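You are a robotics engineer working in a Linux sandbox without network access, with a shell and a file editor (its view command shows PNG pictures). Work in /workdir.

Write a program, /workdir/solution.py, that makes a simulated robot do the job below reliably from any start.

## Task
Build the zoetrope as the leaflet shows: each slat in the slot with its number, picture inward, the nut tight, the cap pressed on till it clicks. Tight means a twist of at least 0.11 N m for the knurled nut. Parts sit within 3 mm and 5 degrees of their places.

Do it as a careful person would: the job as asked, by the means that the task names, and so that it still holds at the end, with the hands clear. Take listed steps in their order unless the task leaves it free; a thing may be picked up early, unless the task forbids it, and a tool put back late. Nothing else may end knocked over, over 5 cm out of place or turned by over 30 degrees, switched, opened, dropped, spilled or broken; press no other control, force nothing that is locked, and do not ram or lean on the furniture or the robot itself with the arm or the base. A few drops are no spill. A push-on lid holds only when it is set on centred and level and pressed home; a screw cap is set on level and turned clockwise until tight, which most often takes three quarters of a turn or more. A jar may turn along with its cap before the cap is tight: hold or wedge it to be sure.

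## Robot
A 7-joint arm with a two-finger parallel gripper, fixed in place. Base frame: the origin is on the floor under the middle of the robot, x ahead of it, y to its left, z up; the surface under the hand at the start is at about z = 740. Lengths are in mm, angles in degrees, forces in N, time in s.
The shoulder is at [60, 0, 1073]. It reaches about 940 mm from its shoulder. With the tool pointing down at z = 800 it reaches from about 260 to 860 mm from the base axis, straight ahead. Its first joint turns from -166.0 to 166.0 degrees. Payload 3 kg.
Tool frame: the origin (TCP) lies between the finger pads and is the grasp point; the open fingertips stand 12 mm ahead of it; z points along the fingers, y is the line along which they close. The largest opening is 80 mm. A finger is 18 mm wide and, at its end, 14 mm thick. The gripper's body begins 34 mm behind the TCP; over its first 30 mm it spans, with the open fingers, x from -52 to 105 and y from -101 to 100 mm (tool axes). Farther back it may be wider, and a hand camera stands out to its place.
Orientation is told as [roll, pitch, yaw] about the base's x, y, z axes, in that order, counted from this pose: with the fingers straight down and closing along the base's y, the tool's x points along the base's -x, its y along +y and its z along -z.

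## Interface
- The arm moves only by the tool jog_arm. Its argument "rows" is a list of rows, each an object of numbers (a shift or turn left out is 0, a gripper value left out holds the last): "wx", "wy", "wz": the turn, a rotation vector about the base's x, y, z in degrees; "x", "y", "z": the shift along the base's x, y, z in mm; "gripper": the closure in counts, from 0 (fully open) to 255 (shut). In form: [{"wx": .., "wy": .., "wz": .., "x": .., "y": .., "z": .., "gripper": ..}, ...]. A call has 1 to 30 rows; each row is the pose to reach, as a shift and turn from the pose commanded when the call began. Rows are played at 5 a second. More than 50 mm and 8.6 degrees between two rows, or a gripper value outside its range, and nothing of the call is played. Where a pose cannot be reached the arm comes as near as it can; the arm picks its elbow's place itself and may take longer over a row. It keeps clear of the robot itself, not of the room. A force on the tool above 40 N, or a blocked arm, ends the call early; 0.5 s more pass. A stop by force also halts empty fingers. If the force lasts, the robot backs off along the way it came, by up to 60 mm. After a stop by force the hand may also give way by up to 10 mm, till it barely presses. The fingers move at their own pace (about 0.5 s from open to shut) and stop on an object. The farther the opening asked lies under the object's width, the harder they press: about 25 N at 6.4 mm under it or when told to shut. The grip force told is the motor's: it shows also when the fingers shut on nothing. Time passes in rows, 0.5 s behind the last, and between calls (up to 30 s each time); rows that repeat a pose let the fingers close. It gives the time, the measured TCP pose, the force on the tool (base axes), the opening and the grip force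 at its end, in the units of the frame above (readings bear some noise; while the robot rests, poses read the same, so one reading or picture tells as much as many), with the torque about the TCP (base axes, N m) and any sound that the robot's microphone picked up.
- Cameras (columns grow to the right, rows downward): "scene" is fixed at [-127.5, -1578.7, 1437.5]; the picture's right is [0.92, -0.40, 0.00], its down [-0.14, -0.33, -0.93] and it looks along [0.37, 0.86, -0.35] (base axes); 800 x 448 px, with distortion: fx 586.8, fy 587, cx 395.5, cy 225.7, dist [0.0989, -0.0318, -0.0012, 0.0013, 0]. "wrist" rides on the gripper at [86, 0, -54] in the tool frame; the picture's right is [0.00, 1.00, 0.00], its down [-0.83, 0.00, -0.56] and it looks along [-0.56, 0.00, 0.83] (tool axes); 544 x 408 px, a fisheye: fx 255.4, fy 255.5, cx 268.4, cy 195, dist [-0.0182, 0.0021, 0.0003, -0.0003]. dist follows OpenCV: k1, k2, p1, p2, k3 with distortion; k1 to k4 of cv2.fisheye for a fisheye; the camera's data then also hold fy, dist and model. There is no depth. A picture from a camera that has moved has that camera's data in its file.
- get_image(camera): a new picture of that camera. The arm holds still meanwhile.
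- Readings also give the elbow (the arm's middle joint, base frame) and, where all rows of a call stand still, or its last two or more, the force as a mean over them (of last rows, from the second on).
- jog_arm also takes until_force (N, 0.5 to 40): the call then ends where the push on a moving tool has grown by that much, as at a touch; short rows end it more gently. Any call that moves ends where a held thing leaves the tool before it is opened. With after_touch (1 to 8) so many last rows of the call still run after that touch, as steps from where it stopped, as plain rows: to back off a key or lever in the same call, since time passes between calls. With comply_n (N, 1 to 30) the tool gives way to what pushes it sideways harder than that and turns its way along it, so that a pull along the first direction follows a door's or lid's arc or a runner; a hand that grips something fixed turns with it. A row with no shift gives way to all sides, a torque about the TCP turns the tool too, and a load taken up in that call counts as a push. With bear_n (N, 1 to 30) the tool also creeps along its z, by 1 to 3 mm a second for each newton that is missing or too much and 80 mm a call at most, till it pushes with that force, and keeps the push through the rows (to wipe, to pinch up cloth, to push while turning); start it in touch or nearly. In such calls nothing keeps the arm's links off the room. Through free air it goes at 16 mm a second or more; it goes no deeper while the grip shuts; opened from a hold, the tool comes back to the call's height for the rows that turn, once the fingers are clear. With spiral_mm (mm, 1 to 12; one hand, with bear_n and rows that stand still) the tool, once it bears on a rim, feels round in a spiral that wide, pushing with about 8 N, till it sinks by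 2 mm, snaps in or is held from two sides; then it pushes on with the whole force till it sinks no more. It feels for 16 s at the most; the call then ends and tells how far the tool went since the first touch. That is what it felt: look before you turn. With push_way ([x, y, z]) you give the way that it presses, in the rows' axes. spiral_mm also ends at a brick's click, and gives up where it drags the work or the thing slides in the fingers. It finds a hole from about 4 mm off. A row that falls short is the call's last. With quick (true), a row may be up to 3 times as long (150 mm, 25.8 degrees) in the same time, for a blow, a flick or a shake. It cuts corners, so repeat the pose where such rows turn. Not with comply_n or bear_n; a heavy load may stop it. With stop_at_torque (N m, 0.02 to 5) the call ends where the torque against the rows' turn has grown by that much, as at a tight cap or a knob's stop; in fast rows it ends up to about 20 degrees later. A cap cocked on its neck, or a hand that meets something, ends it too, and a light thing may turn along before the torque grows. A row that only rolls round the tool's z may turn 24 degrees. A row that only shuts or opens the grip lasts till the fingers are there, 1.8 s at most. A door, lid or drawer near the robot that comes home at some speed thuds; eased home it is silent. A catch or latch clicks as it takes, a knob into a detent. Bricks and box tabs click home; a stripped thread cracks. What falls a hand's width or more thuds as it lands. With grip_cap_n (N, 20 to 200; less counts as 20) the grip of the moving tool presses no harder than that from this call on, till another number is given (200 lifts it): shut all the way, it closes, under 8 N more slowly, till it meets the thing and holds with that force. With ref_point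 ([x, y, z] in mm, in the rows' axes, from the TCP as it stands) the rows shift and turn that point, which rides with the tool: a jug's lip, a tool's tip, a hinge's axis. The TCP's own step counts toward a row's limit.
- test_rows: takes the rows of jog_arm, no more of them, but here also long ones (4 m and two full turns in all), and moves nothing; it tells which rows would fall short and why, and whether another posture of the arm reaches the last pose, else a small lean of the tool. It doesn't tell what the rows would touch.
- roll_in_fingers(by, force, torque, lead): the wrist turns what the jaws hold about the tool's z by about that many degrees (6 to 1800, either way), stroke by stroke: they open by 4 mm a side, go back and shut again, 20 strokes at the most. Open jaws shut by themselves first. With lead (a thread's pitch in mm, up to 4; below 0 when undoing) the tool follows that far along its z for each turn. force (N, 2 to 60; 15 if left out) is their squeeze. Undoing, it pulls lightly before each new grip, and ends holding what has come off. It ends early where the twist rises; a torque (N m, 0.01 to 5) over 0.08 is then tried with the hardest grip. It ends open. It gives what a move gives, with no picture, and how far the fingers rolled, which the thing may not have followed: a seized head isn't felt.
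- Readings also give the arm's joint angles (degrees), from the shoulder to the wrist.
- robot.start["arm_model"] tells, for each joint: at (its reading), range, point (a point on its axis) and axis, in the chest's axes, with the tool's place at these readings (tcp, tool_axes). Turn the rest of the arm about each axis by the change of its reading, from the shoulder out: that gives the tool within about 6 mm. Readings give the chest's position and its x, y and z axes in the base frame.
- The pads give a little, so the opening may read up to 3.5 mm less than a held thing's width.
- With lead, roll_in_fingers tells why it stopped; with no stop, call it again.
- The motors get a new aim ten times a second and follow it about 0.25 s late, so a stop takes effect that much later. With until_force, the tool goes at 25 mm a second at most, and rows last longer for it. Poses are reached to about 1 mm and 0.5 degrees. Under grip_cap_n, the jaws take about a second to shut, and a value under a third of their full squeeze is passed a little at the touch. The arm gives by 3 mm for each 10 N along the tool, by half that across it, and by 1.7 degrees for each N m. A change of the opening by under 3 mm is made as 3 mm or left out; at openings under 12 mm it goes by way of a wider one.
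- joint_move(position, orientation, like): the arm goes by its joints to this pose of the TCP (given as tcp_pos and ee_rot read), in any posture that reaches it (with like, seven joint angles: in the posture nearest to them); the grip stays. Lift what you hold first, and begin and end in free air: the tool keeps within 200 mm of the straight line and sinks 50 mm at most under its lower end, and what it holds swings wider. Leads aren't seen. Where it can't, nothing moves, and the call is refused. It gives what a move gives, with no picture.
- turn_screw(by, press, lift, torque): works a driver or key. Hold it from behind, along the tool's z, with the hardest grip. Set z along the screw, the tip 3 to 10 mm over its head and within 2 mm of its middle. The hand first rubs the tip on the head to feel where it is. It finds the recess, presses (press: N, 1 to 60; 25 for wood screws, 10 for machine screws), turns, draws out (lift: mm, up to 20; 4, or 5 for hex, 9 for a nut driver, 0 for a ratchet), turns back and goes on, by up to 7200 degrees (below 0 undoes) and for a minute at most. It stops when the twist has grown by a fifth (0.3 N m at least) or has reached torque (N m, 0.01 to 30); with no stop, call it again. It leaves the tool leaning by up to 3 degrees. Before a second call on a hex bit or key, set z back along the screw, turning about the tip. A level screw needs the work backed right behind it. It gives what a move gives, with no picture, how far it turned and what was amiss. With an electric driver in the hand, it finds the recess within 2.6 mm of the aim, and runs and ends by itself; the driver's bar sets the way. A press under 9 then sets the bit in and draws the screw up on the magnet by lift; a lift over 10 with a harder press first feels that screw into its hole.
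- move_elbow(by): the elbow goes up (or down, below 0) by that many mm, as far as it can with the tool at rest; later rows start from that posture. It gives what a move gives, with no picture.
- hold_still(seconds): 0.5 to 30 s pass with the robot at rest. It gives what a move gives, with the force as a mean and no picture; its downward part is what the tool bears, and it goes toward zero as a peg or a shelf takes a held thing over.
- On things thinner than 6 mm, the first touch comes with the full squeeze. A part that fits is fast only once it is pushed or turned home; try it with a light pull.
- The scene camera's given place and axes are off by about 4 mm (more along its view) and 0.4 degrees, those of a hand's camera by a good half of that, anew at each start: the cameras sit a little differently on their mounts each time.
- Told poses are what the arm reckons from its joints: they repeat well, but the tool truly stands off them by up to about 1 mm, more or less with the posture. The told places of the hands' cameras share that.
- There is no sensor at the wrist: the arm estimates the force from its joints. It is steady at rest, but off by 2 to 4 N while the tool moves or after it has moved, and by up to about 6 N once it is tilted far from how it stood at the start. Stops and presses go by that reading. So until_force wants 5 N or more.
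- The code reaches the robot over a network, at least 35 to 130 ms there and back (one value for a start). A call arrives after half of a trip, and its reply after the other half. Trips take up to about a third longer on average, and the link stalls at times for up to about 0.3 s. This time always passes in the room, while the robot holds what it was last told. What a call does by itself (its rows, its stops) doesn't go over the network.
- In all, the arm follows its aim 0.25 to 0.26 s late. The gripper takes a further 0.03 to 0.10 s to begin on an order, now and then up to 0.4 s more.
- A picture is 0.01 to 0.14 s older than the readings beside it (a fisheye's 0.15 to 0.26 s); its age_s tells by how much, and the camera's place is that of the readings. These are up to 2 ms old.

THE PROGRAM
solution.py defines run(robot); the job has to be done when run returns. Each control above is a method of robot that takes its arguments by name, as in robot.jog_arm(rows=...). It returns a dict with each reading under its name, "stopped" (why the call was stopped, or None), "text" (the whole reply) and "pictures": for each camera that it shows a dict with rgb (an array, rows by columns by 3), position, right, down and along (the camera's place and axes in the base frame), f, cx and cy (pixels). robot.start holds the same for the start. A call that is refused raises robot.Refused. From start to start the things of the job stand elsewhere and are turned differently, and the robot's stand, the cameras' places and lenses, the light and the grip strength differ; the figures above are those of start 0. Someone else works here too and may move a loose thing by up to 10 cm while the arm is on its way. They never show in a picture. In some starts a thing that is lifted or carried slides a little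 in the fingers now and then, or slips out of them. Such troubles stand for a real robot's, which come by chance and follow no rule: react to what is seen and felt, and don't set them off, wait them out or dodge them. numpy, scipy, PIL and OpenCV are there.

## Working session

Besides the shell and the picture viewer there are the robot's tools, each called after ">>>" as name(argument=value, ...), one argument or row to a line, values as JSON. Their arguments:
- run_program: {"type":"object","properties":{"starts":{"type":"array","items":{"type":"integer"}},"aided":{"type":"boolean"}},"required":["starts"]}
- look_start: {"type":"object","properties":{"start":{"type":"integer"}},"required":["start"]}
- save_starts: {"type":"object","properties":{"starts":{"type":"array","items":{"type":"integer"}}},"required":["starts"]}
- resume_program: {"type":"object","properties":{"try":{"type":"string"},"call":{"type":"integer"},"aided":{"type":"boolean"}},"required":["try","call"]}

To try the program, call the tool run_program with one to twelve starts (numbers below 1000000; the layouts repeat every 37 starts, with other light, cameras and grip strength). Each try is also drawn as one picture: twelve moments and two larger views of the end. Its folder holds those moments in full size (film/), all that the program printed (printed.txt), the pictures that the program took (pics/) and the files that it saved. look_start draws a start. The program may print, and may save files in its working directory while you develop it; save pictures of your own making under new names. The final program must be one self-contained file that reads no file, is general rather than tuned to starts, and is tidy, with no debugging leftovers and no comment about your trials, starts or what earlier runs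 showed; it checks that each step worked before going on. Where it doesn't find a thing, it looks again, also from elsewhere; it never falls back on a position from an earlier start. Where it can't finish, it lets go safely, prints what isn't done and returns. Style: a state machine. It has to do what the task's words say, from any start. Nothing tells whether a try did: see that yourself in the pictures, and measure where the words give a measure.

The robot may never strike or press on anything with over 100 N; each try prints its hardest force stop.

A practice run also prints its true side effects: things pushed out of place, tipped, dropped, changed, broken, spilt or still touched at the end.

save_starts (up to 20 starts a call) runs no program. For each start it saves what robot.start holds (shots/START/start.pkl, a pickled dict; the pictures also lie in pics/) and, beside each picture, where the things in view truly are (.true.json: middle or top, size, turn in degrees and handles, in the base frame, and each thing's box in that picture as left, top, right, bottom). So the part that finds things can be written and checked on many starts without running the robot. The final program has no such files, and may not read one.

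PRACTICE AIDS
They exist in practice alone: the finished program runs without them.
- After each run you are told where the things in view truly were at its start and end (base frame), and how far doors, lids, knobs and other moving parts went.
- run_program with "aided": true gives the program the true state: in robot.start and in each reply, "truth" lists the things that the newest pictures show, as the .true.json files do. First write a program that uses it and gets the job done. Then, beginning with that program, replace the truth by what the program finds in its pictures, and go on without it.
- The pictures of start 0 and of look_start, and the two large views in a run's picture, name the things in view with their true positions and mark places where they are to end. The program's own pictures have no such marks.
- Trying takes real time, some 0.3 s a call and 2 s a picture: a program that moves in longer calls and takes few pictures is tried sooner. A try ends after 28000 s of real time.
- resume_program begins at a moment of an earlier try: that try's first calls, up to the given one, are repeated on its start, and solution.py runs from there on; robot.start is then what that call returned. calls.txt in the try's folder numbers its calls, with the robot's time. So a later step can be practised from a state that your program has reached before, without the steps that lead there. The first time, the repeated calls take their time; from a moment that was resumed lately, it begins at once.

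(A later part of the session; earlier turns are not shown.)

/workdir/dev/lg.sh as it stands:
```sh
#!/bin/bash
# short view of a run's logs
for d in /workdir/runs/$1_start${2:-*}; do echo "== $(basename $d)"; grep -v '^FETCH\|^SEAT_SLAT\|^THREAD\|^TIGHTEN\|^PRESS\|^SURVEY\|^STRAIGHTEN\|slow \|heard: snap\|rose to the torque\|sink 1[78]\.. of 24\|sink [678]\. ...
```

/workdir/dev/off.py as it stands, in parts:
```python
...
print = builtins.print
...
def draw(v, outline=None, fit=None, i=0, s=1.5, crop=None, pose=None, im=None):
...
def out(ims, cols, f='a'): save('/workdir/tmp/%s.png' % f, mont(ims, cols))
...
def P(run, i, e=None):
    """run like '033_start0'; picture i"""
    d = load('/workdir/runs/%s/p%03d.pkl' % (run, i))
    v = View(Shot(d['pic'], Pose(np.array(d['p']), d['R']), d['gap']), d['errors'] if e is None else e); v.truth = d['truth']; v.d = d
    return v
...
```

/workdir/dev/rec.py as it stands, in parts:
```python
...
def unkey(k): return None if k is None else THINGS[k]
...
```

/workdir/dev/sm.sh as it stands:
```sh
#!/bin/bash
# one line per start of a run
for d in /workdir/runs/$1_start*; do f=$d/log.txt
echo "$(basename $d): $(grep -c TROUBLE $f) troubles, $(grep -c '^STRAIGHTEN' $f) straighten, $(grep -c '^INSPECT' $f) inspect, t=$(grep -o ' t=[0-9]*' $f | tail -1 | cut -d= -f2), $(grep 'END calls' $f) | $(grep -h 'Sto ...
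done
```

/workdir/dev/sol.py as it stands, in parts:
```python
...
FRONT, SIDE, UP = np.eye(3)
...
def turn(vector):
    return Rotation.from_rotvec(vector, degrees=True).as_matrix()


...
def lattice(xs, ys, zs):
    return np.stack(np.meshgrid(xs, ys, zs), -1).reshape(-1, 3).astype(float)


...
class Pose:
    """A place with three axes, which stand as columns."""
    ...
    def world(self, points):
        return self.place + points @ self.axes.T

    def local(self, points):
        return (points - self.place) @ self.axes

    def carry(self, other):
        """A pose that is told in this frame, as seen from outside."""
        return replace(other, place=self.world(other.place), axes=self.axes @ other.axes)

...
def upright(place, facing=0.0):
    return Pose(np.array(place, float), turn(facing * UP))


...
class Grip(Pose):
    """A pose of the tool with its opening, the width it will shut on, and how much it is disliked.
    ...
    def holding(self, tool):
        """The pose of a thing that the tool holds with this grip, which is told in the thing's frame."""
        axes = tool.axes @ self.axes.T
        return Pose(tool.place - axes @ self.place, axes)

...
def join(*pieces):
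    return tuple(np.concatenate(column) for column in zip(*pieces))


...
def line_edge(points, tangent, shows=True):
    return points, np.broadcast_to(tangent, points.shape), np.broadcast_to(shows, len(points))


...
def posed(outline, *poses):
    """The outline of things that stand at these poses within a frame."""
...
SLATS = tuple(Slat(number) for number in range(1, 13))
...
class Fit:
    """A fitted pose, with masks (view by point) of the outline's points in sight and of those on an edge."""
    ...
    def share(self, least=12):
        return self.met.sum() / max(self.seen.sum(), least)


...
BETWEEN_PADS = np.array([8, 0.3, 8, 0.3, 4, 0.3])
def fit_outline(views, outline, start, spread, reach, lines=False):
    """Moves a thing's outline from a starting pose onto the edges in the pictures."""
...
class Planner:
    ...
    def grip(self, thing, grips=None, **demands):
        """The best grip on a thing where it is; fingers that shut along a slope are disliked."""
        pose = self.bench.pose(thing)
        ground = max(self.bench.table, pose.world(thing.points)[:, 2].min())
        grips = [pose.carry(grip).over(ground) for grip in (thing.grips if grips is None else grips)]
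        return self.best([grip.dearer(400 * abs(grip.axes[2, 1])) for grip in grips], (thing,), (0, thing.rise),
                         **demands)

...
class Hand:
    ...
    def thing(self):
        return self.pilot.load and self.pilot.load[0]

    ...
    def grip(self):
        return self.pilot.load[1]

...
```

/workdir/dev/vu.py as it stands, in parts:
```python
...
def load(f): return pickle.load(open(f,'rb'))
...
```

```bash
cd /workdir; dev/sm.sh 069; for s in 222 223 224 232 233; do dev/lg.sh 069 $s | grep -v "hunt p\|confirm" | cut -c1-150 | head -60; done
```

```text
069_start222: 27 troubles, 5 straighten, 1 inspect, t=2246, END calls 1347 done 19 |  |    hoop [ 0.2  0.6 -0.3] tilt 0.1 share 0.93 | maxlean 1.4
069_start223: 4 troubles, 0 straighten, 0 inspect, t=990, END calls 510 done 5 | Stopped, as there is no way to take hold of the cap. Not done: cap, slat 1, slat 2, slat 3, slat 4, slat 5, slat 6, slat 7, slat 8, slat 9, slat 10, s |  | maxlean 
069_start224: 21 troubles, 7 straighten, 1 inspect, t=2142, END calls 1279 done 19 |  |    hoop [-0.5 -0.3 -0.4] tilt 0.3 share 0.92 | maxlean 0.9
069_start225: 17 troubles, 4 straighten, 1 inspect, t=2211, END calls 1358 done 19 |  |    hoop [ 0.1 -0.6 -0. ] tilt 0.2 share 0.89 | maxlean 0.8
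069_start226: 21 troubles, 3 straighten, 1 inspect, t=2315, END calls 1467 done 19 |  |    hoop [ 0.7 -0.1  0.6] tilt 0.6 share 0.81 | maxlean 1.
069_start227: 23 troubles, 3 straighten, 1 inspect, t=2643, END calls 1607 done 19 |  |    hoop [-1.   0.4 -0.1] tilt 0.1 share 0.96 | maxlean 1.
069_start228: 30 troubles, 2 straighten, 0 inspect, t=3709, END calls 2201 done 17 | OUT OF BUDGET |  | maxlean 4.1
069_start229: 35 troubles, 1 straighten, 0 inspect, t=2529, END calls 1499 done 17 | Stopped, as the slat 5 is not where it was. Not done: slat 5, hoop |  | maxlean 4.5
069_start230: 13 troubles, 4 straighten, 1 inspect, t=1874, END calls 1199 done 19 |  |    hoop [-0.5 -0.2  0.4] tilt 0.3 share 0.89 | maxlean 0.8
069_start231: 22 troubles, 11 straighten, 2 inspect, t=2914, END calls 1740 done 19 |  |    hoop [ 0.  -1.1  1.2] tilt 0.8 share 0.76 | maxlean 0.5
069_start232: 4 troubles, 0 straighten, 0 inspect, t=920, END calls 500 done 5 | Stopped, as there is no way to take hold of the cap. Not done: cap, slat 1, slat 2, slat 3, slat 4, slat 5, slat 6, slat 7, slat 8, slat 9, slat 10, s |  | maxlean 
069_start233: 4 troubles, 0 straighten, 0 inspect, t=313, END calls 227 done 2 | Stopped, as the disk is not to be found. Not done: disk, collar, nut, cap, slat 1, slat 2, slat 3, slat 4, slat 5, slat 6, slat 7, slat 8, slat 9, sla |  | maxlean 
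== 069_start222
   ! 92 jog_arm t=123 [502.7, 101.5, 925.4] 47.9  ['heard: thud'] 0.6 
  TROUBLE DROPPED column at [503. 102. 925.]
SEARCH column t=128 p=23 c=95
   FOUND column None [497. 101. 758.] tilt 0 true tilt 0 err [ 0. -0. -0.]
   ! 213 jog_arm t=312 [634.5, -464.5, 907.0] 0.0 stopped in row 5: the held thing left the tool ['heard: thud'] -0.9 
  TROUBLE a move ended early: stopped in row 5: the held thing left the tool
SEARCH collar t=317 p=42 c=216
   FOUND collar None [ 632. -460.  744.] tilt 0 true tilt 0 err [ 0.  0. -1.]
   sink 0.9 of 12.0 [462.   11.3 876.9] [-1.2, -0.4, 0.2]
   sink -0.3 of 12.0 [463.2   6.9 876.9] [-0.4, -2.2, 1.3]
   sink 0.3 of 12.0 [462.3  10.  876.9] [-0.1, -0.1, 2.7]
   ! 379 jog_arm t=681 [552.8, -214.6, 937.5] 17.1  ['heard: thud'] 0.1 
  TROUBLE DROPPED slat 1 at [ 553. -215.  938.]
SEARCH slat 1 t=687 p=62 c=383
   FOUND slat 1 rack [ 553. -214.  794.] tilt 0 true tilt 4 err [ 2. -0. -0.]
   ! 456 jog_arm t=796 [593.3, 168.1, 1020.1] 17.1  ['heard: thud'] 1.5 
  TROUBLE DROPPED slat 2 at [ 593.  168. 1020.]
SEARCH slat 2 t=801 p=75 c=459
   FOUND slat 2 None [675. 150. 742.] tilt 90 true tilt 90 err [ 1. -1.  0.]
   held [ 0.3  0.2 11.6] turn 7.9 [280. 198. 925.] tilt 81 true tilt 89 err [-0. -0. -5.]
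SET_DOWN slat 2 t=885 p=86 c=509
   down at [380. 242. 764.] tool tilt 9 thing tilt 90
  TROUBLE the slat 2 is not where it was
SEARCH slat 2 t=898 p=86 c=517
   FOUND slat 2 None [343. 231. 742.] tilt 90 true tilt 90 err [ 0. -1.  0.]
   ! 561 joint_move t=974 [318.1, 222.3, 979.6] 0.0 the held thing left the tool ['heard: thud'] 1.5 
  TROUBLE there is no place to look from
SEARCH slat 2 t=977 p=96 c=563
   FOUND slat 2 None [307. 260. 742.] tilt 90 true tilt 90 err [-0. -0.  0.]
   held [ 0.2  0.2 -2.5] turn 3.3 [302. 217. 956.] tilt 59 true tilt 56 err [ 1.  1. -0.]
   sink -3.2 of 5.5 [538.4 -33.  822.6] [0.3, -1.5, 3.2]
   ! 626 jog_arm t=1078 [548.0, -38.2, 885.6] 44.8  ['heard: thud'] 3.6 
  TROUBLE the fingers shut to 0.0 mm instead of 5.0 mm
  TROUBLE the slat 2 is not where it was
SEARCH slat 2 t=1112 p=112 c=647
   FOUND slat 2 None [607. -18. 742.] tilt 90 true tilt 90 err [-0.  0.  0.]
MAKE_ROOM slat 2 t=1160 p=121 c=677
DRAG slat 2 t=1160 p=121 c=677
  TROUBLE there is no way to take hold of the slat 2
POSTPONE slat 2 t=1160 p=121 c=677
   ! 855 jog_arm t=1413 [523.2, 165.6, 1024.0] 17.1  ['heard: thud'] 1.6 
  TROUBLE DROPPED slat 9 at [ 523.  166. 1024.]
SEARCH slat 9 t=1418 p=140 c=858
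   FOUND slat 9 None [516. 237. 742.] tilt 90 true tilt 90 err [ 1. -0.  0.]
MAKE_ROOM slat 9 t=1467 p=149 c=888
DRAG slat 9 t=1467 p=149 c=888
  TROUBLE the slat 9 is not where it was
SEARCH slat 9 t=1490 p=149 c=896
   FOUND slat 9 None [478. 239. 742.] tilt 90 true tilt 90 err [-0.  1.  0.]
   held [-0.8  0.8  2.6] turn 0.6 [286. 204. 946.] tilt 116 true tilt 115 err [ 0.  1. -3.]
SET_DOWN slat 9 t=1568 p=160 c=942
   down at [357. 256. 759.] tool tilt 25 thing tilt 90
  TROUBLE the slat 9 is not where it was
SEARCH slat 9 t=1581 p=160 c=950
   FOUND slat 9 None [342. 230. 742.] tilt 90 true tilt 90 err [ 0. -0.  0.]
   held [-0.5  0.7  0.2] turn 1.6 [302. 217. 953.] tilt 57 true tilt 56 err [ 1.  1. -1.]
  TROUBLE the slat 2 is not where it was
SEARCH slat 2 t=1830 p=187 c=1122
   FOUND slat 2 None [607. -18. 742.] tilt 90 true tilt 90 err [-0.  0.  0.]
== 069_start223
SET_DOWN nut t=198 p=29 c=133
   down at [502. 350. 752.] tool tilt 0 thing tilt 0
   ! 244 jog_arm t=508 [782.4, 184.9, 908.6] 29.8  ['heard: thud'] -0.8 
  TROUBLE DROPPED cap at [782. 185. 909.]
SEARCH cap t=513 p=39 c=247
   FOUND cap None [817. 506. 801.] tilt 13
MAKE_ROOM cap t=990 p=101 c=508
DRAG cap t=990 p=101 c=508
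  TROUBLE there is no way to take hold of the cap
POSTPONE cap t=990 p=101 c=508
  TROUBLE there is no way to take hold of the cap
GIVE_UP cap t=990 p=101 c=508
Stopped, as there is no way to take hold of the cap. Not done: cap, slat 1, slat 2, slat 3, slat 4, slat 5, slat 6, slat 7, slat 8, slat 9, slat 10, s
END calls 510 done 5
== 069_start224
   ! 223 jog_arm t=455 [464.2, -193.0, 909.3] 29.8  ['heard: thud'] -0.9 
  TROUBLE DROPPED cap at [ 464. -193.  909.]
SEARCH cap t=460 p=38 c=226
   FOUND cap None [ 482. -166.  749.] tilt 90
SET_DOWN cap t=542 p=47 c=273
   down at [ 359. -170.  753.] tool tilt 0 thing tilt 90
  TROUBLE the cap is not where it was
SEARCH cap t=555 p=47 c=281
   FOUND cap None [ 359. -170.  749.] tilt 90
SET_DOWN cap t=636 p=56 c=328
   down at [ 364. -165.  753.] tool tilt 48 thing tilt 18
   ! 556 jog_arm t=945 [585.6, 449.2, 989.0] 17.0  ['heard: thud'] -0.5 
  TROUBLE DROPPED slat 7 at [586. 449. 989.]
SEARCH slat 7 t=952 p=80 c=560
   FOUND slat 7 rack [585. 450. 794.] tilt 0 true tilt 4 err [-5.  1.  0.]
   ! 689 jog_arm t=1135 [591.5, -97.1, 1016.1] 17.0  ['heard: thud'] -0.5 
  TROUBLE DROPPED slat 10 at [ 592.  -97. 1016.]
SEARCH slat 10 t=1140 p=99 c=692
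   FOUND slat 10 None [ 585. -248.  761.] tilt 90 true tilt 90 err [-1.  1.  1.]
MAKE_ROOM slat 10 t=1190 p=108 c=722
DRAG slat 10 t=1190 p=108 c=722
  TROUBLE the slat 10 is not where it was
SEARCH slat 10 t=1210 p=108 c=729
   FOUND slat 10 None [ 609. -249.  743.] tilt 90 true tilt 90 err [-0.  1.  1.]
MAKE_ROOM slat 10 t=1262 p=117 c=759
DRAG slat 10 t=1262 p=117 c=759
  TROUBLE the slat 10 is not where it was
SEARCH slat 10 t=1281 p=117 c=766
   FOUND slat 10 None [ 617. -248.  743.] tilt 90 true tilt 90 err [-0.  1.  1.]
MAKE_ROOM slat 10 t=1334 p=126 c=796
DRAG slat 10 t=1334 p=126 c=796
  TROUBLE the slat 10 is not where it was
SEARCH slat 10 t=1353 p=126 c=803
   FOUND slat 10 None [ 624. -247.  743.] tilt 90 true tilt 90 err [-0.  2.  1.]
MAKE_ROOM slat 10 t=1406 p=135 c=833
DRAG slat 10 t=1406 p=135 c=833
  TROUBLE the slat 10 is not where it was
SEARCH slat 10 t=1425 p=135 c=840
   FOUND slat 10 None [ 628. -247.  743.] tilt 90 true tilt 90 err [-0.  2.  1.]
   held [ 0.9  0.1 -3.8] turn 5.3 [308. 289. 961.] tilt 53 true tilt 48 err [ 0.  1. -0.]
   ! 976 jog_arm t=1638 [538.3, -106.2, 1014.6] 17.0  ['heard: thud'] -0.3 
  TROUBLE DROPPED slat 12 at [ 538. -106. 1015.]
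SEARCH slat 12 t=1642 p=157 c=979
   FOUND slat 12 None [576. -31. 743.] tilt 90 true tilt 90 err [-1.  2.  1.]
MAKE_ROOM slat 12 t=1692 p=166 c=1009
DRAG slat 12 t=1692 p=166 c=1009
  TROUBLE there is no way to take hold of the slat 12
POSTPONE slat 12 t=1692 p=166 c=1009
  TROUBLE there is no way to take hold of the slat 12
GIVE_UP slat 12 t=1692 p=166 c=1009
   SKIP slat 12 [([577.0, -33.0, 742.0], -89.0, 90)]
  TROUBLE the slat 12 is not where it was
SEARCH slat 12 t=1724 p=170 c=1022
   FOUND slat 12 None [576. -31. 743.] tilt 90 true tilt 90 err [-1.  2.  1.]
MAKE_ROOM slat 12 t=1775 p=179 c=1051
DRAG slat 12 t=1775 p=179 c=1051
  TROUBLE there is no way to take hold of the slat 12
POSTPONE slat 12 t=1775 p=179 c=1051
  TROUBLE there is no way to take hold of the slat 12
== 069_start232
   ! 225 jog_arm t=446 [422.9, 363.8, 912.6] 29.6  ['heard: thud'] -0.5 
  TROUBLE DROPPED cap at [423. 364. 912.]
SEARCH cap t=451 p=38 c=228
   FOUND cap None [693. 473. 810.] tilt 66
MAKE_ROOM cap t=920 p=100 c=498
DRAG cap t=920 p=100 c=498
  TROUBLE there is no way to take hold of the cap
POSTPONE cap t=920 p=100 c=498
  TROUBLE there is no way to take hold of the cap
GIVE_UP cap t=920 p=100 c=498
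Stopped, as there is no way to take hold of the cap. Not done: cap, slat 1, slat 2, slat 3, slat 4, slat 5, slat 6, slat 7, slat 8, slat 9, slat 10, s
END calls 500 done 5
== 069_start233
  TROUBLE DROPPED disk at [420. 304. 921.]
SEARCH disk t=196 p=29 c=140
  TROUBLE the disk is not to be found
POSTPONE disk t=313 p=55 c=225
  TROUBLE the disk is not to be found
GIVE_UP disk t=313 p=55 c=225
Stopped, as the disk is not to be found. Not done: disk, collar, nut, cap, slat 1, slat 2, slat 3, slat 4, slat 5, slat 6, slat 7, slat 8, slat 9, sla
END calls 227 done 2
```

```bash
cd /workdir; for s in 228 229; do dev/lg.sh 069 $s | grep -v "hunt p\|confirm\|MAKE_ROOM\|is not where\|^SEARCH\|down at" | cut -c1-130 | head -90; done; grep -h "   held" runs/069*/log.txt
```

```text
== 069_start228
SET_DOWN nut t=189 p=29 c=133
  TROUBLE DROPPED cap at [761.  91. 831.]
   FOUND cap None [798. 157. 754.] tilt 16
SET_DOWN cap t=631 p=53 c=321
   sink 0.1 of 12.0 [457.9 327.4 876.6] [-0.7, 0.0, 3.5]
   sink 0.6 of 12.0 [462.4 327.4 876.6] [-0.6, 0.7, 2.7]
   sink -0.0 of 12.0 [459.2 327.4 876.6] [0.3, 0.8, 2.4]
   sink 0.1 of 12.0 [456.6 327.4 876.6] [-0.3, 1.4, 3.3]
   sink -0.2 of 12.0 [457.9 328.7 876.6] [0.7, 1.1, 4.5]
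   sink 0.2 of 12.0 [457.9 326.1 876.6] [-0.8, 1.6, 3.5]
   sink 0.3 of 12.0 [460.5 327.4 876.6] [0.4, 0.3, 3.0]
   sink 0.3 of 12.0 [455.3 327.4 876.6] [0.4, 0.6, 3.4]
  TROUBLE the cap does not go in
   sink 0.2 of 12.0 [457.6 327.6 876.6] [-1.2, 0.9, 3.3]
   sink 0.6 of 12.0 [462.1 327.6 876.6] [0.8, 0.8, 2.3]
   sink 0.3 of 12.0 [458.9 327.6 876.6] [0.4, 1.4, 3.1]
   sink 0.2 of 12.0 [456.3 327.6 876.6] [0.8, -0.1, 3.5]
   sink 0.0 of 12.0 [457.6 328.9 876.6] [0.0, 0.4, 4.7]
   sink 0.6 of 12.0 [457.6 326.3 876.6] [0.4, 0.1, 2.3]
   sink 0.3 of 12.0 [460.2 327.6 876.6] [0.8, 0.0, 3.3]
   sink 0.3 of 12.0 [455.  327.6 876.6] [-1.7, 0.3, 3.4]
  TROUBLE the cap does not go in
SET_DOWN cap t=759 p=57 c=405
   FOUND cap None [335. 450. 749.] tilt 180
SET_DOWN cap t=854 p=67 c=464
   FOUND cap None [332. 448. 749.] tilt 90
SET_DOWN cap t=949 p=76 c=519
   FOUND cap None [336. 447. 749.] tilt 90
SET_DOWN cap t=1040 p=85 c=574
   ! 638 jog_arm t=1127 [574.8, 313.1, 996.2] 16.9  ['heard: thud'] 1.3 
  TROUBLE DROPPED slat 1 at [575. 313. 996.]
   FOUND slat 1 None [485. 294. 808.] tilt 91 true tilt 1 err [-88. -20.  20.]
DRAG slat 1 t=1337 p=128 c=761
  TROUBLE there is no way to take hold of the slat 1
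POSTPONE slat 1 t=1337 p=128 c=761
  TROUBLE DROPPED slat 12 at [585. 399. 990.]
   FOUND slat 12 None [563. 315. 791.] tilt 163 true tilt 1 err [-10.   1.   3.]
DRAG slat 12 t=1599 p=166 c=899
  TROUBLE the slat 12 is not to be found
POSTPONE slat 12 t=1854 p=203 c=1027
   ! 1123 jog_arm t=2012 [509.6, 477.1, 987.4] 16.9  ['heard: thud'] 1.9 
  TROUBLE DROPPED slat 5 at [510. 477. 987.]
   FOUND slat 5 None [533. 442. 779.] tilt 90 true tilt 90 err [ 0. -0.  0.]
DRAG slat 5 t=2063 p=222 c=1157
   FOUND slat 5 None [420. 548. 793.] tilt 1 true tilt 1 err [ 1.  1. -1.]
   FOUND slat 7 None [365. 636. 792.] tilt 0 true tilt 0 err [ 0. -0. -2.]
   FOUND slat 9 None [606. 374. 761.] tilt 90 true tilt 83 err [-16.  73.   8.]
   held [1.2 0.3 0.8] turn 0.3 [154. 408. 954.] tilt 56 true tilt 5 err [-215.   59.   93.]
   FOUND slat 11 None [621. 300. 752.] tilt 82 true tilt 83 err [ 0. -1. -1.]
DRAG slat 11 t=2816 p=314 c=1600
  TROUBLE there is no way to take hold of the slat 11
POSTPONE slat 11 t=2816 p=314 c=1600
  TROUBLE there is no way to take hold of the slat 11
GIVE_UP slat 11 t=2816 p=314 c=1600
   SKIP slat 11 [([621.0, 301.0, 753.0], -106.0, 83), ([539.0, 478.0, 742.0], 180.0, 90)]
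   FOUND slat 1 None [621. 300. 752.] tilt 83 true tilt 83 err [ 0. -1. -1.]
DRAG slat 1 t=2877 p=323 c=1629
  TROUBLE there is no way to take hold of the slat 1
POSTPONE slat 1 t=2877 p=323 c=1629
  TROUBLE there is no way to take hold of the slat 1
GIVE_UP slat 1 t=2877 p=323 c=1629
   SKIP slat 1 [([621.0, 301.0, 753.0], -106.0, 83), ([539.0, 478.0, 742.0], 180.0, 90)]
   FOUND slat 12 None [539. 478. 742.] tilt 90 true tilt 90 err [-0. -0.  0.]
DRAG slat 12 t=3216 p=375 c=1799
  TROUBLE there is no way to take hold of the slat 12
POSTPONE slat 12 t=3216 p=375 c=1799
  TROUBLE there is no way to take hold of the slat 12
GIVE_UP slat 12 t=3216 p=375 c=1799
   SKIP slat 12 [([621.0, 301.0, 753.0], -106.0, 83), ([539.0, 478.0, 742.0], 180.0, 90)]
   FOUND slat 11 None [539. 478. 742.] tilt 90 true tilt 90 err [-0. -0.  0.]
DRAG slat 11 t=3678 p=437 c=2045
   ! 2055 jog_arm t=3707 [539.5, 578.2, 757.5] 0.0 stopped in row 2: the force on the tool passed its limit at 40 N (the readings 
OUT OF BUDGET
END calls 2201 done 17
   leans [ 4.1  0.1  0.1 -4.   3.8  3.5 -3.7 -0.6 -0.6  2.2  3.   2.8] p 379
== 069_start229
   ! 113 jog_arm t=156 [378.6, 717.3, 854.4] 41.9  ['heard: thud'] -0.7 
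  TROUBLE DROPPED bearing at [379. 717. 854.]
   FOUND bearing None [379. 719. 744.] tilt 0 true tilt 0 err [ 0.  0. -1.]
   FOUND collar None [625. -38. 744.] tilt 0 true tilt 0 err [-0.  0. -1.]
   ! 484 jog_arm t=816 [437.8, 546.0, 1014.0] 0.0 stopped in row 6: the held thing left the tool ['heard: thud'] -1.6 
  TROUBLE a move ended early: stopped in row 6: the held thing left the tool
   FOUND slat 5 None [490. 589. 751.] tilt 102 true tilt 102 err [ 0. -0. -2.]
DRAG slat 5 t=864 p=83 c=516
  TROUBLE there is no way to take hold of the slat 5
POSTPONE slat 5 t=864 p=83 c=516
   ! 532 jog_arm t=895 [643.7, 357.3, 1022.8] 17.2  ['heard: thud'] -2.0 
  TROUBLE DROPPED slat 6 at [ 644.  357. 1023.]
   FOUND slat 6 None [739. 396. 760.] tilt 90 true tilt 90 err [-0. -1. -1.]
DRAG slat 6 t=946 p=93 c=565
  TROUBLE there is no way to take hold of the slat 6
POSTPONE slat 6 t=946 p=93 c=565
   ! 608 jog_arm t=1011 [549.0, 413.4, 1015.9] 17.2  ['heard: thud'] 0.3 
  TROUBLE DROPPED slat 8 at [ 549.  413. 1016.]
  TROUBLE the slat 8 is not to be found
POSTPONE slat 8 t=1216 p=134 c=731
   ! 773 jog_arm t=1302 [807.7, 203.8, 1013.4] 17.2  ['heard: thud'] -0.6 
  TROUBLE DROPPED slat 10 at [ 808.  204. 1013.]
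   FOUND slat 10 rack [809. 205. 793.] tilt 0 true tilt 0 err [ 2.  0. -1.]
   sink -12.1 of 5.5 [582.8 550.1 821.8] [-0.6, -2.7, -0.3]
   sink -17.3 of 5.5 [583.9 554.4 821.8] [1.8, -2.0, -1.0]
   sink -11.9 of 5.5 [582.8 550.1 821.8] [1.0, -1.2, 0.1]
   FOUND slat 5 None [490. 589. 752.] tilt 103 true tilt 102 err [-0.  0. -1.]
DRAG slat 5 t=1528 p=167 c=928
   ! 937 jog_arm t=1550 [440.1, 650.9, 759.5] 0.0 stopped in row 4: the force on the tool passed its limit at 40 N (the readings a
   ! 942 jog_arm t=1557 [373.0, 729.1, 754.8] 0.0  [] 5.0 reach
   FOUND slat 5 None [447. 655. 742.] tilt 90 true tilt 90 err [ 1.  0. -0.]
   held [-0.4  0.   1.3] turn 11.1 [229. 323. 918.] tilt 100 true tilt 89 err [  0.   0. -11.]
SET_DOWN slat 5 t=1635 p=178 c=989
   FOUND slat 5 None [282. 364. 742.] tilt 90 true tilt 90 err [-0. -0. -0.]
   held [-1.4 -0.3  6.8] turn 3.1 [225. 314. 946.] tilt 59 true tilt 56 err [ 2.  3. -9.]
   sink -0.4 of 5.5 [585.  379.9 821.8] [-1.0, -1.7, -0.3]
   sink -0.5 of 5.5 [583.8 384.2 821.8] [-0.3, -0.7, 0.1]
   ! 1061 jog_arm t=1746 [591.4, 355.0, 888.7] 44.6  ['heard: thud'] -0.3 
  TROUBLE the fingers shut to 0.0 mm instead of 5.0 mm
   FOUND slat 5 None [569. 298. 751.] tilt 83 true tilt 84 err [-0.  0. -2.]
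DRAG slat 5 t=1831 p=203 c=1112
   ! 1117 jog_arm t=1871 [567.4, 302.5, 770.3] 0.0 stopped in row 3: the force on the tool passed its limit at 40 N (the readings 
   ! 1119 jog_arm t=1874 [530.5, 337.9, 763.5] 0.0 stopped in row 4: the force on the tool passed its limit at 40 N (the readings 
   FOUND slat 5 None [503. 322. 742.] tilt 90 true tilt 90 err [ 0. -1. -0.]
   held [-14.9  -0.5   0.7] turn 7.5 [232. 328. 948.] tilt 63 true tilt 56 err [ 8. 17. -7.]
   sink -15.4 of 5.5 [585.3 380.4 821.8] [0.5, -2.7, -0.3]
   sink -16.3 of 5.5 [584.1 384.7 821.8] [0.2, -1.0, 0.2]
   sink -4.2 of 5.5 [585.6 379.3 821.8] [-1.0, -3.9, 0.8]
   ! 1193 jog_arm t=1991 [592.8, 350.3, 907.5] 44.6  ['heard: thud'] -3.8 
  TROUBLE the fingers shut to 0.0 mm instead of 5.0 mm
   FOUND slat 5 None [563. 308. 742.] tilt 90 true tilt 90 err [-0. -0. -0.]
   held [1.2 0.1 4.4] turn 3.2 [220. 305. 941.] tilt 69 true tilt 72 err [-0. -0. -2.]
SET_DOWN slat 5 t=2100 p=230 c=1259
   FOUND slat 5 None [283. 365. 742.] tilt 90 true tilt 90 err [-0.  0. -0.]
   held [-0.4  0.2 -3.9] turn 5.6 [219. 304. 954.] tilt 62 true tilt 54 err [1. 2. 0.]
  TROUBLE the fingers shut to 0.0 mm instead of 5.0 mm
   FOUND slat 5 None [652. 359. 758.] tilt 72 true tilt 74 err [ 0.  1. -2.]
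DRAG slat 5 t=2315 p=260 c=1391
   FOUND slat 5 None [653. 359. 758.] tilt 73 true tilt 74 err [-0. -0. -2.]
GIVE_UP slat 5 t=2388 p=269 c=1426
   SKIP slat 5 [([653.0, 359.0, 760.0], 104.0, 74), ([741.0, 398.0, 760.0], -40.0, 90)]
   FOUND slat 6 None [741. 397. 760.] tilt 90 true tilt 90 err [-0. -1. -0.]
DRAG slat 6 t=2442 p=278 c=1455
  TROUBLE there is no way to take hold of the slat 6
POSTPONE slat 6 t=2442 p=278 c=1455
  TROUBLE there is no way to take hold of the slat 6
GIVE_UP slat 6 t=2442 p=278 c=1455
   SKIP slat 6 [([653.0, 359.0, 760.0], 104.0, 74), ([741.0, 398.0, 760.0], -40.0, 90)]
   FOUND slat 8 None [741. 397. 760.] tilt 90 true tilt 90 err [-0. -1. -0.]
DRAG slat 8 t=2499 p=287 c=1484
  TROUBLE there is no way to take hold of the slat 8
POSTPONE slat 8 t=2499 p=287 c=1484
  TROUBLE there is no way to take hold of the slat 8
GIVE_UP slat 8 t=2499 p=287 c=1484
   SKIP slat 8 [([653.0, 359.0, 760.0], 104.0, 74), ([741.0, 398.0, 760.0], -40.0, 90)]
GIVE_UP slat 5 t=2529 p=291 c=1497
END calls 1499 done 17
   leans [-0.4 -4.   3.8 -4.2  3.8 -4.2 -4.5 -1.7 -4.2] p 250
   held [ 0.3  0.2 11.6] turn 7.9 [280. 198. 925.] tilt 81 true tilt 89 err [-0. -0. -5.]
   held [ 0.2  0.2 -2.5] turn 3.3 [302. 217. 956.] tilt 59 true tilt 56 err [ 1.  1. -0.]
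   held [-0.8  0.8  2.6] turn 0.6 [286. 204. 946.] tilt 116 true tilt 115 err [ 0.  1. -3.]
   held [-0.5  0.7  0.2] turn 1.6 [302. 217. 953.] tilt 57 true tilt 56 err [ 1.  1. -1.]
   held [ 0.9  0.1 -3.8] turn 5.3 [308. 289. 961.] tilt 53 true tilt 48 err [ 0.  1. -0.]
   held [-3.   0.1 -1.4] turn 3.3 [120. 399. 947.] tilt 118 true tilt 116 err [-0.  1. -3.]
   held [ 0.8 -0.2 -3.5] turn 3.9 [121. 403. 956.] tilt 60 true tilt 56 err [-0.  1.  1.]
   held [-11.5   0.    9.3] turn 7.0 [130. 468. 926.] tilt 82 true tilt 89 err [ 1. 11. -4.]
   held [ 0.9 -0.2 -3.5] turn 4.2 [121. 403. 956.] tilt 60 true tilt 56 err [1. 1. 1.]
   held [-1.3 -0.9 -0.3] turn 0.4 [-33. 580. 943.] tilt 72 true tilt 73 err [-0.  1. -1.]
   held [-0.2 -0.1 -0.8] turn 0.9 [-28. 548. 954.] tilt 57 true tilt 56 err [ 0.  0. -1.]
   held [-4.4 -0.  10.6] turn 6.4 [-30. 565. 939.] tilt 62 true tilt 68 err [-0.  3. -7.]
   held [ 1.2  0.4 -3.4] turn 3.7 [-28. 549. 954.] tilt 60 true tilt 56 err [ 0.  1. -1.]
   held [ 0.1 -0.2  0.2] turn 0.6 [-28. 548. 954.] tilt 57 true tilt 56 err [ 0.  0. -1.]
   held [ 0.3  0.  13.9] turn 8.9 [ 74. 451. 923.] tilt 80 true tilt 89 err [ 0. -0. -6.]
   held [-0.2  0.2 -2.4] turn 3.2 [ 75. 459. 955.] tilt 59 true tilt 56 err [-0.  2.  0.]
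   held [-2.  -0.1  4.9] turn 2.1 [ 75. 453. 927.] tilt 87 true tilt 90 err [ 0.  2. -5.]
   held [ 0.3  0.1 -1.1] turn 2.8 [ 75. 461. 960.] tilt 51 true tilt 48 err [-0.  1. -0.]
   held [ 0.1  0.1 -3. ] turn 4.8 [ 75. 462. 960.] tilt 53 true tilt 48 err [0. 2. 0.]
   held [ 1.6  0.1 -4.9] turn 6.3 [ 75. 461. 960.] tilt 54 true tilt 48 err [0. 1. 0.]
   held [ 0.8  0.2 -3.5] turn 5.2 [ 75. 461. 960.] tilt 53 true tilt 48 err [ 0.  2. -0.]
   held [ 0.7  0.4 -2.1] turn 3.8 [ 75. 462. 960.] tilt 52 true tilt 48 err [0. 2. 0.]
   held [1.2 0.3 0.8] turn 0.3 [154. 408. 954.] tilt 56 true tilt 5 err [-215.   59.   93.]
   held [-0.4  0.   1.3] turn 11.1 [229. 323. 918.] tilt 100 true tilt 89 err [  0.   0. -11.]
   held [-1.4 -0.3  6.8] turn 3.1 [225. 314. 946.] tilt 59 true tilt 56 err [ 2.  3. -9.]
   held [-14.9  -0.5   0.7] turn 7.5 [232. 328. 948.] tilt 63 true tilt 56 err [ 8. 17. -7.]
   held [1.2 0.1 4.4] turn 3.2 [220. 305. 941.] tilt 69 true tilt 72 err [-0. -0. -2.]
   held [-0.4  0.2 -3.9] turn 5.6 [219. 304. 954.] tilt 62 true tilt 54 err [1. 2. 0.]
   held [23.7  0.2 23.8] turn 22.2 [ 38. 413. 936.] tilt 50 true tilt 73 err [  1. -15.  -9.]
   held [-4.   0.2  4.4] turn 4.5 [ 37. 412. 945.] tilt 64 true tilt 68 err [-1.  2. -1.]
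   held [-0.3  1.1 -0.5] turn 1.1 [ 39. 376. 955.] tilt 57 true tilt 56 err [-0.  0. -0.]
   held [-2.   0.   0.1] turn 0.6 [ 40. 370. 948.] tilt 115 true tilt 115 err [ 0.  1. -1.]
   held [-1.   0.4 -0.5] turn 0.6 [ 39. 377. 955.] tilt 57 true tilt 56 err [-1.  1. -1.]
   held [ 1.6  0.1 -3.3] turn 3.1 [ 41. 558. 955.] tilt 59 true tilt 56 err [0. 1. 0.]
   held [-0.2  0.6  0.3] turn 0.4 [ 40. 560. 952.] tilt 59 true tilt 56 err [-0.  2.  1.]
   held [-0.7  0.3  0.3] turn 0.8 [120. 645. 953.] tilt 58 true tilt 56 err [-1. -0.  1.]
   held [-0.3 -0.5  1.1] turn 0.9 [ 35. 724. 951.] tilt 59 true tilt 56 err [ 1. -1. -1.]
   held [ 0.9  0.4 -3.3] turn 2.8 [ 40. 559. 956.] tilt 59 true tilt 56 err [0. 1. 1.]
   held [-0.8 -0.2 -1.6] turn 1.2 [ 39. 615. 930.] tilt 90 true tilt 89 err [-0.  1.  1.]
   held [ 1.   0.5 -0.3] turn 0.8 [ 40. 559. 954.] tilt 57 true tilt 56 err [ 0.  1. -0.]
```

```bash
cd /workdir/dev; cat > t63.py <<'EOF'
from t18 import *
import re
cases=[]
for d in sorted(glob.glob('/workdir/runs/06[479]_start*')):
    run=os.path.basename(d)
    for f in sorted(glob.glob(d+'/p[0-9]*.pkl')):
        x=load(f)
        if x['load'] and unkey(x['load'][0]) in SLATS and not x['load'][1]['true'] and x['R'][2,2]<-0.999:
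            cases.append((run,int(f[-7:-4])))
print(len(cases)); pickle.dump(cases,open('/workdir/tmp/held.pkl','wb'))
ims=[]
for run,i in cases[::5][:12]:
    v=P(run,i); thing,grip=unkey(v.d['load'][0]),Grip(**v.d['load'][1])
    ims.append(draw(v,thing.outline,pose=grip.holding(v.shot.tool),s=1))
out(ims,4)
EOF
timeout 500 python3 t63.py
```

```text
48
```

View /workdir/tmp/a.png

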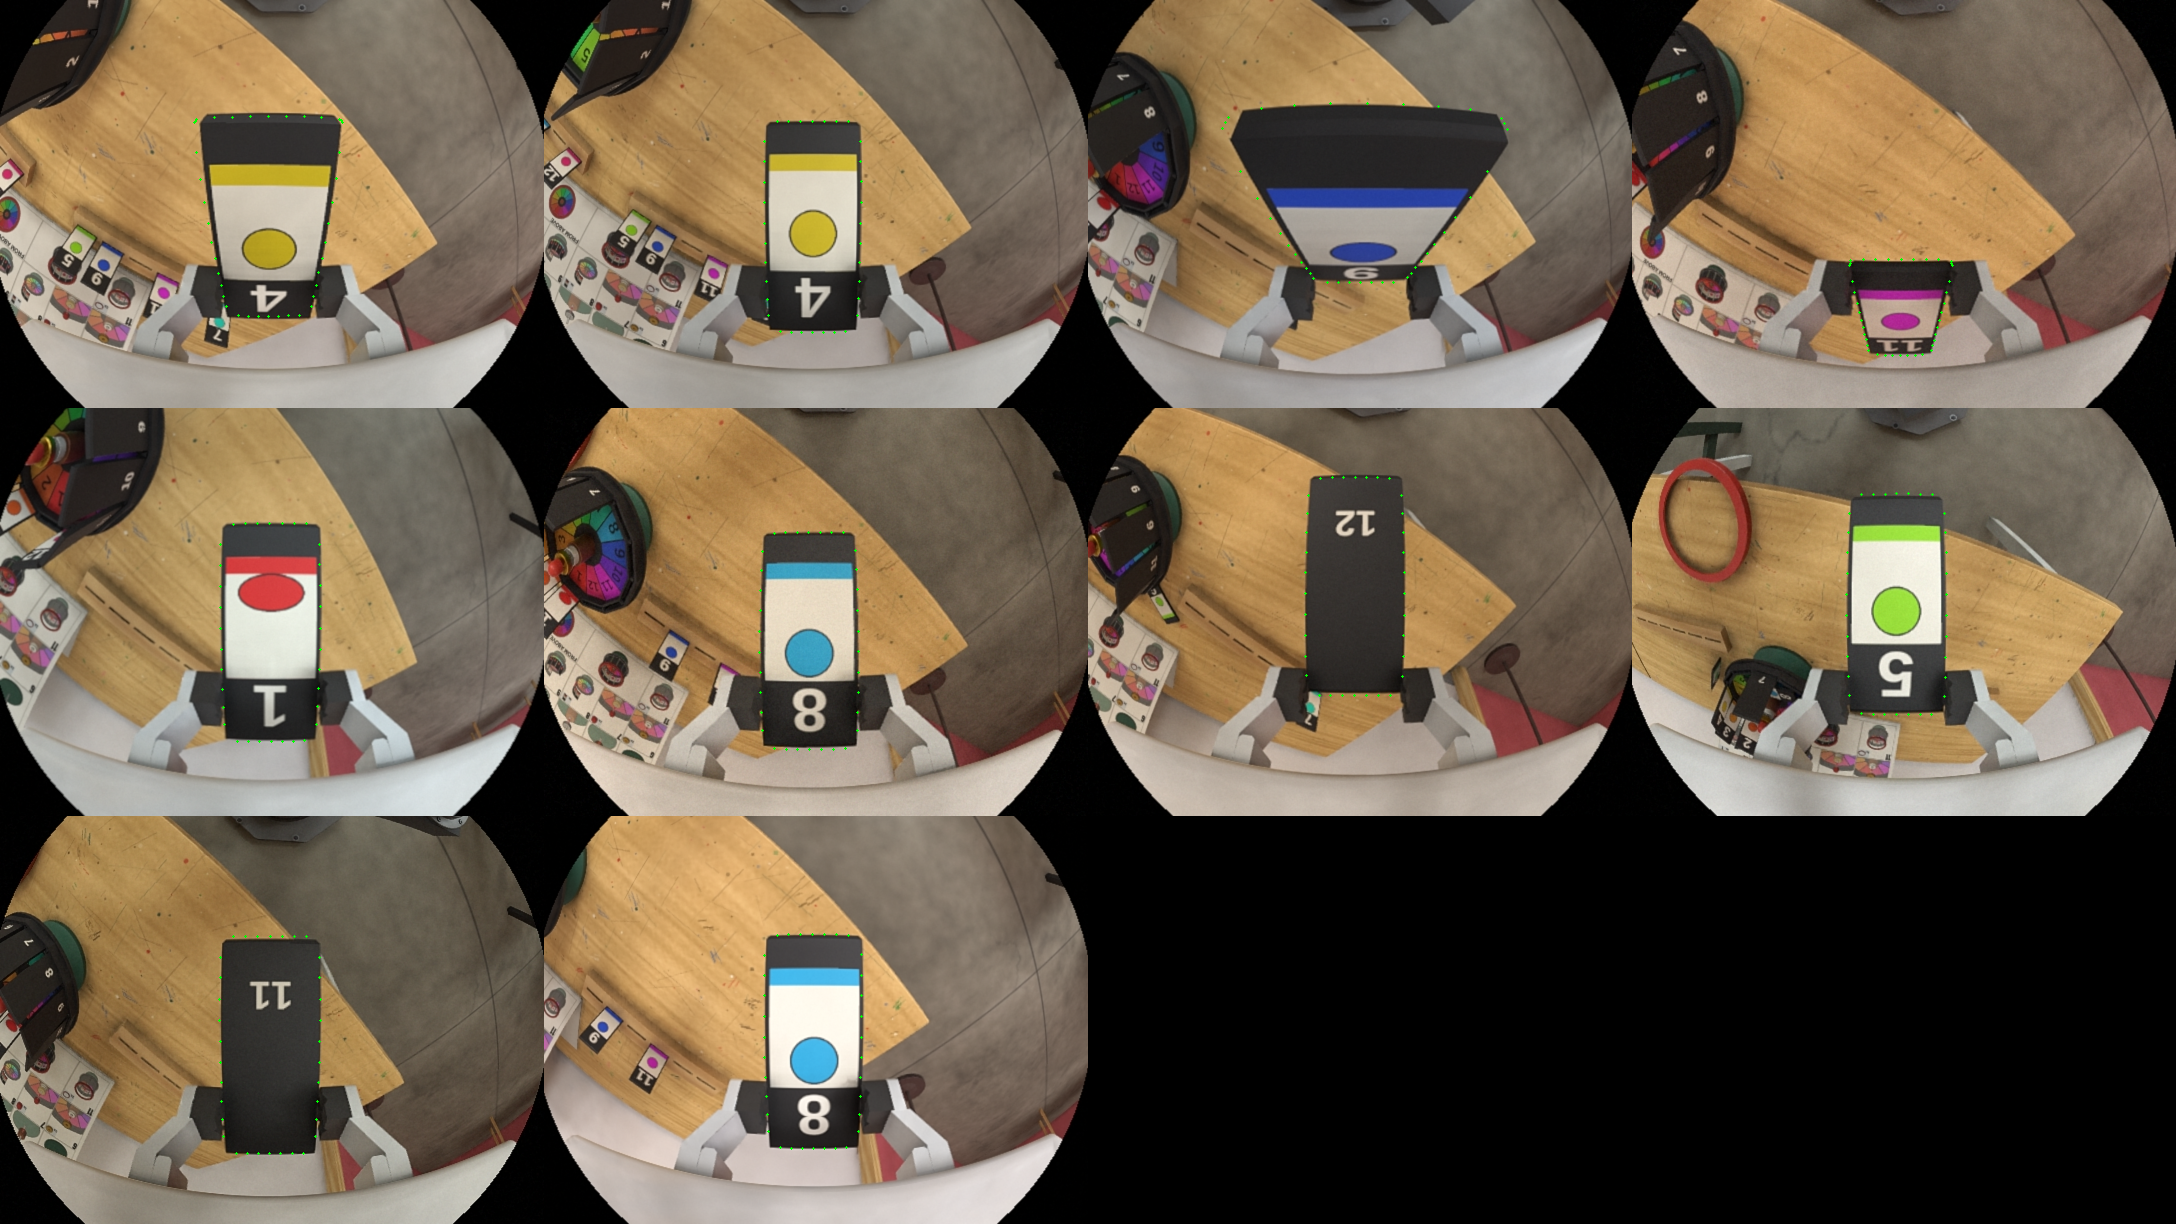

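```bash
cd /workdir/dev; cat > t64.py <<'EOF'
from t18 import *
cases=load('/workdir/tmp/held.pkl')+[('064_start206',70),('064_start206',71)]
def close_up(self, eye):
    points, tangents, shows = self.outline(eye)
    front, x = eye[0] > self.THICK, self.THICK / 2
    beside = (points[:, 2] > 12) & (points[:, 2] < self.PANEL_TOP + 2)
    return join((points, tangents, shows & ~(front & beside)),
                line_edge(lattice(x, [-19, 19], np.arange(25, 64, 6)), UP, front),
                line_edge(lattice(x, np.arange(-16, 17, 4), self.PANEL_TOP), SIDE, front))
for run,i in cases:
    v=P(run,i); thing,grip=unkey(v.d['load'][0]),Grip(**v.d['load'][1]); tool=v.shot.tool
    t=min([t for t in v.truth if 'slat' in t['name']],key=lambda t:np.linalg.norm(t['centre']-tool.place))
    if np.linalg.norm(t['centre']-tool.place)>70: continue
    outline=posed(partial(close_up,thing), grip.holding(upright(0 * UP)))
    def err(p): 
        h=grip.holding(p); return '%4.1f %4.1f' % (h.tilt-t['tilt'], np.linalg.norm(h.world(thing.middle)-t['centre']))
    f0=fit_outline([v], outline, tool, BETWEEN_PADS, 3)
    fits=[fit_outline([v], outline, tool.carry(Pose(0*UP,turn(s*SIDE))), BETWEEN_PADS, r) for s in (0,8,-8,16,-16,24,-24) for r in (5,12)]
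    f=max(fits,key=Fit.share)
    print(run[6:],i,'F' if grip.holding(tool).local(v.origin)[0]>0 else 'B','nom',err(tool),'| near %.2f'%f0.share(),err(f0.pose),'| multi %.2f'%f.share(),err(f.pose))
EOF
timeout 500 python3 t64.py
```

```text
art210 61 F nom  3.9  0.6 | near 0.84  0.3  2.7 | multi 0.98 -0.2  2.2
art210 72 F nom  0.1  1.1 | near 1.00  0.2  1.5 | multi 1.00  0.2  1.5
art210 83 F nom  2.3  1.0 | near 1.00 -0.0  1.2 | multi 1.00 -0.0  1.2
art210 94 F nom  0.0  0.3 | near 1.00  0.1  1.6 | multi 1.00  0.1  1.6
art210 105 F nom  0.3  0.9 | near 1.00 -0.4  1.8 | multi 1.00 -0.4  1.8
art210 116 F nom -0.2  0.7 | near 1.00 -0.8  1.8 | multi 1.00 -0.8  1.8
art210 127 F nom  0.0  0.5 | near 1.00 -0.6  1.9 | multi 1.00 -0.6  1.9
art210 138 F nom  0.0  0.9 | near 1.00 -0.0  1.9 | multi 1.00 -0.0  1.9
art222 85 F nom -0.0  0.6 | near 0.88 -1.1  1.3 | multi 0.98 -1.1  1.2
art222 106 F nom  0.1  0.7 | near 1.00 -0.4  2.5 | multi 1.00 -0.4  2.5
art222 159 F nom  0.2  0.4 | near 0.79  0.2  1.5 | multi 0.81  0.2  1.5
art222 170 F nom -0.1  0.5 | near 1.00 -0.5  1.9 | multi 1.00 -0.5  1.9
art224 145 F nom  0.1  1.3 | near 1.00 -0.4  2.2 | multi 1.00 -0.4  2.2
art225 112 F nom -1.0  1.6 | near 0.91  0.3  2.4 | multi 0.91  0.3  2.4
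art225 123 F nom  0.3  0.5 | near 1.00 -0.1  1.2 | multi 1.00 -0.1  1.2
art225 184 F nom  0.1  0.4 | near 0.90  0.1  2.3 | multi 0.97  0.1  2.3
art225 195 F nom  0.2  0.9 | near 1.00 -0.3  1.4 | multi 1.00 -0.3  1.4
art226 119 B nom -0.8  2.1 | near 0.70  0.1  7.2 | multi 0.77 -1.1  1.0
art226 130 B nom  0.0  1.5 | near 1.00  1.0  1.2 | multi 1.00  1.0  1.2
art226 188 F nom  0.1  0.8 | near 0.85  1.5  0.8 | multi 0.85  1.5  0.8
art226 199 F nom  0.1  1.6 | near 1.00  0.1  2.4 | multi 1.00  0.1  2.4
art226 210 F nom  0.1  0.9 | near 1.00 -0.1  1.8 | multi 1.00 -0.1  1.8
art227 97 F nom -0.2  0.7 | near 1.00 -1.2  0.7 | multi 1.00 -1.2  0.7
art227 108 F nom -0.1  0.4 | near 1.00 -0.7  2.2 | multi 1.00 -0.7  2.2
art227 151 F nom -1.3  2.3 | near 0.84  0.0  2.0 | multi 0.88  0.3  2.1
art227 162 F nom  0.1  0.4 | near 1.00 -0.8  1.6 | multi 1.00 -0.8  1.6
art227 183 F nom  0.2  0.3 | near 1.00 -0.6  1.7 | multi 1.00 -0.6  1.7
art227 194 F nom  0.1  0.7 | near 1.00 -0.9  1.9 | multi 1.00 -0.9  1.9
art227 205 F nom -0.2  0.8 | near 1.00 -1.1  2.3 | multi 1.00 -1.1  2.3
art227 216 F nom  0.1  0.5 | near 1.00 -0.6  1.4 | multi 1.00 -0.6  1.4
art229 177 F nom  0.2  1.0 | near 0.86 -0.6  1.8 | multi 0.93  0.3  1.3
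art229 188 F nom  0.0  0.9 | near 1.00 -1.0  1.8 | multi 1.00 -1.0  1.8
art229 213 F nom  0.0  1.1 | near 1.00 -0.6  2.1 | multi 1.00 -0.6  2.1
art229 229 F nom -0.1  0.7 | near 1.00 -0.8  1.0 | multi 1.00 -0.8  1.0
art229 245 F nom  2.1  0.7 | near 1.00 -1.2  1.8 | multi 1.00 -1.2  1.8
art230 89 F nom -1.0  1.9 | near 0.97 -0.8  2.5 | multi 0.95 -0.8  2.5
art230 105 B nom  0.2  0.9 | near 0.76 -2.1  2.0 | multi 0.88 -4.0  2.3
art230 116 B nom  0.1  0.6 | near 1.00  1.1  0.8 | multi 1.00  1.1  0.8
art230 144 B nom -0.2  0.8 | near 1.00  0.5  1.6 | multi 1.00  0.5  1.6
art230 155 B nom -0.0  1.5 | near 1.00  0.6  1.7 | multi 1.00  0.6  1.7
art231 113 F nom  0.0  1.6 | near 1.00 -0.0  1.2 | multi 1.00  0.0  1.2
art231 116 F nom  3.1  1.8 | near 1.00 -0.3  1.3 | multi 1.00 -0.3  1.3
art231 119 F nom  2.9  0.4 | near 1.00 -0.8  0.8 | multi 1.00 -0.8  0.8
art231 122 F nom  2.0  1.4 | near 0.97  2.5  1.2 | multi 1.00  2.6  1.1
art231 135 F nom  0.1  1.4 | near 1.00 -0.3  1.2 | multi 1.00 -0.3  1.2
art231 205 B nom -0.1  0.7 | near 1.00  1.0  1.2 | multi 1.00  1.0  1.2
art231 216 B nom  0.0  1.4 | near 1.00  0.9  0.8 | multi 1.00  0.9  0.8
art206 70 B nom -12.8  7.3 | near 0.79 -6.6  4.2 | multi 0.83 -8.5  4.5
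art206 71 B nom -12.8  6.8 | near 0.83 -8.3  3.7 | multi 0.80  2.5  1.8
```

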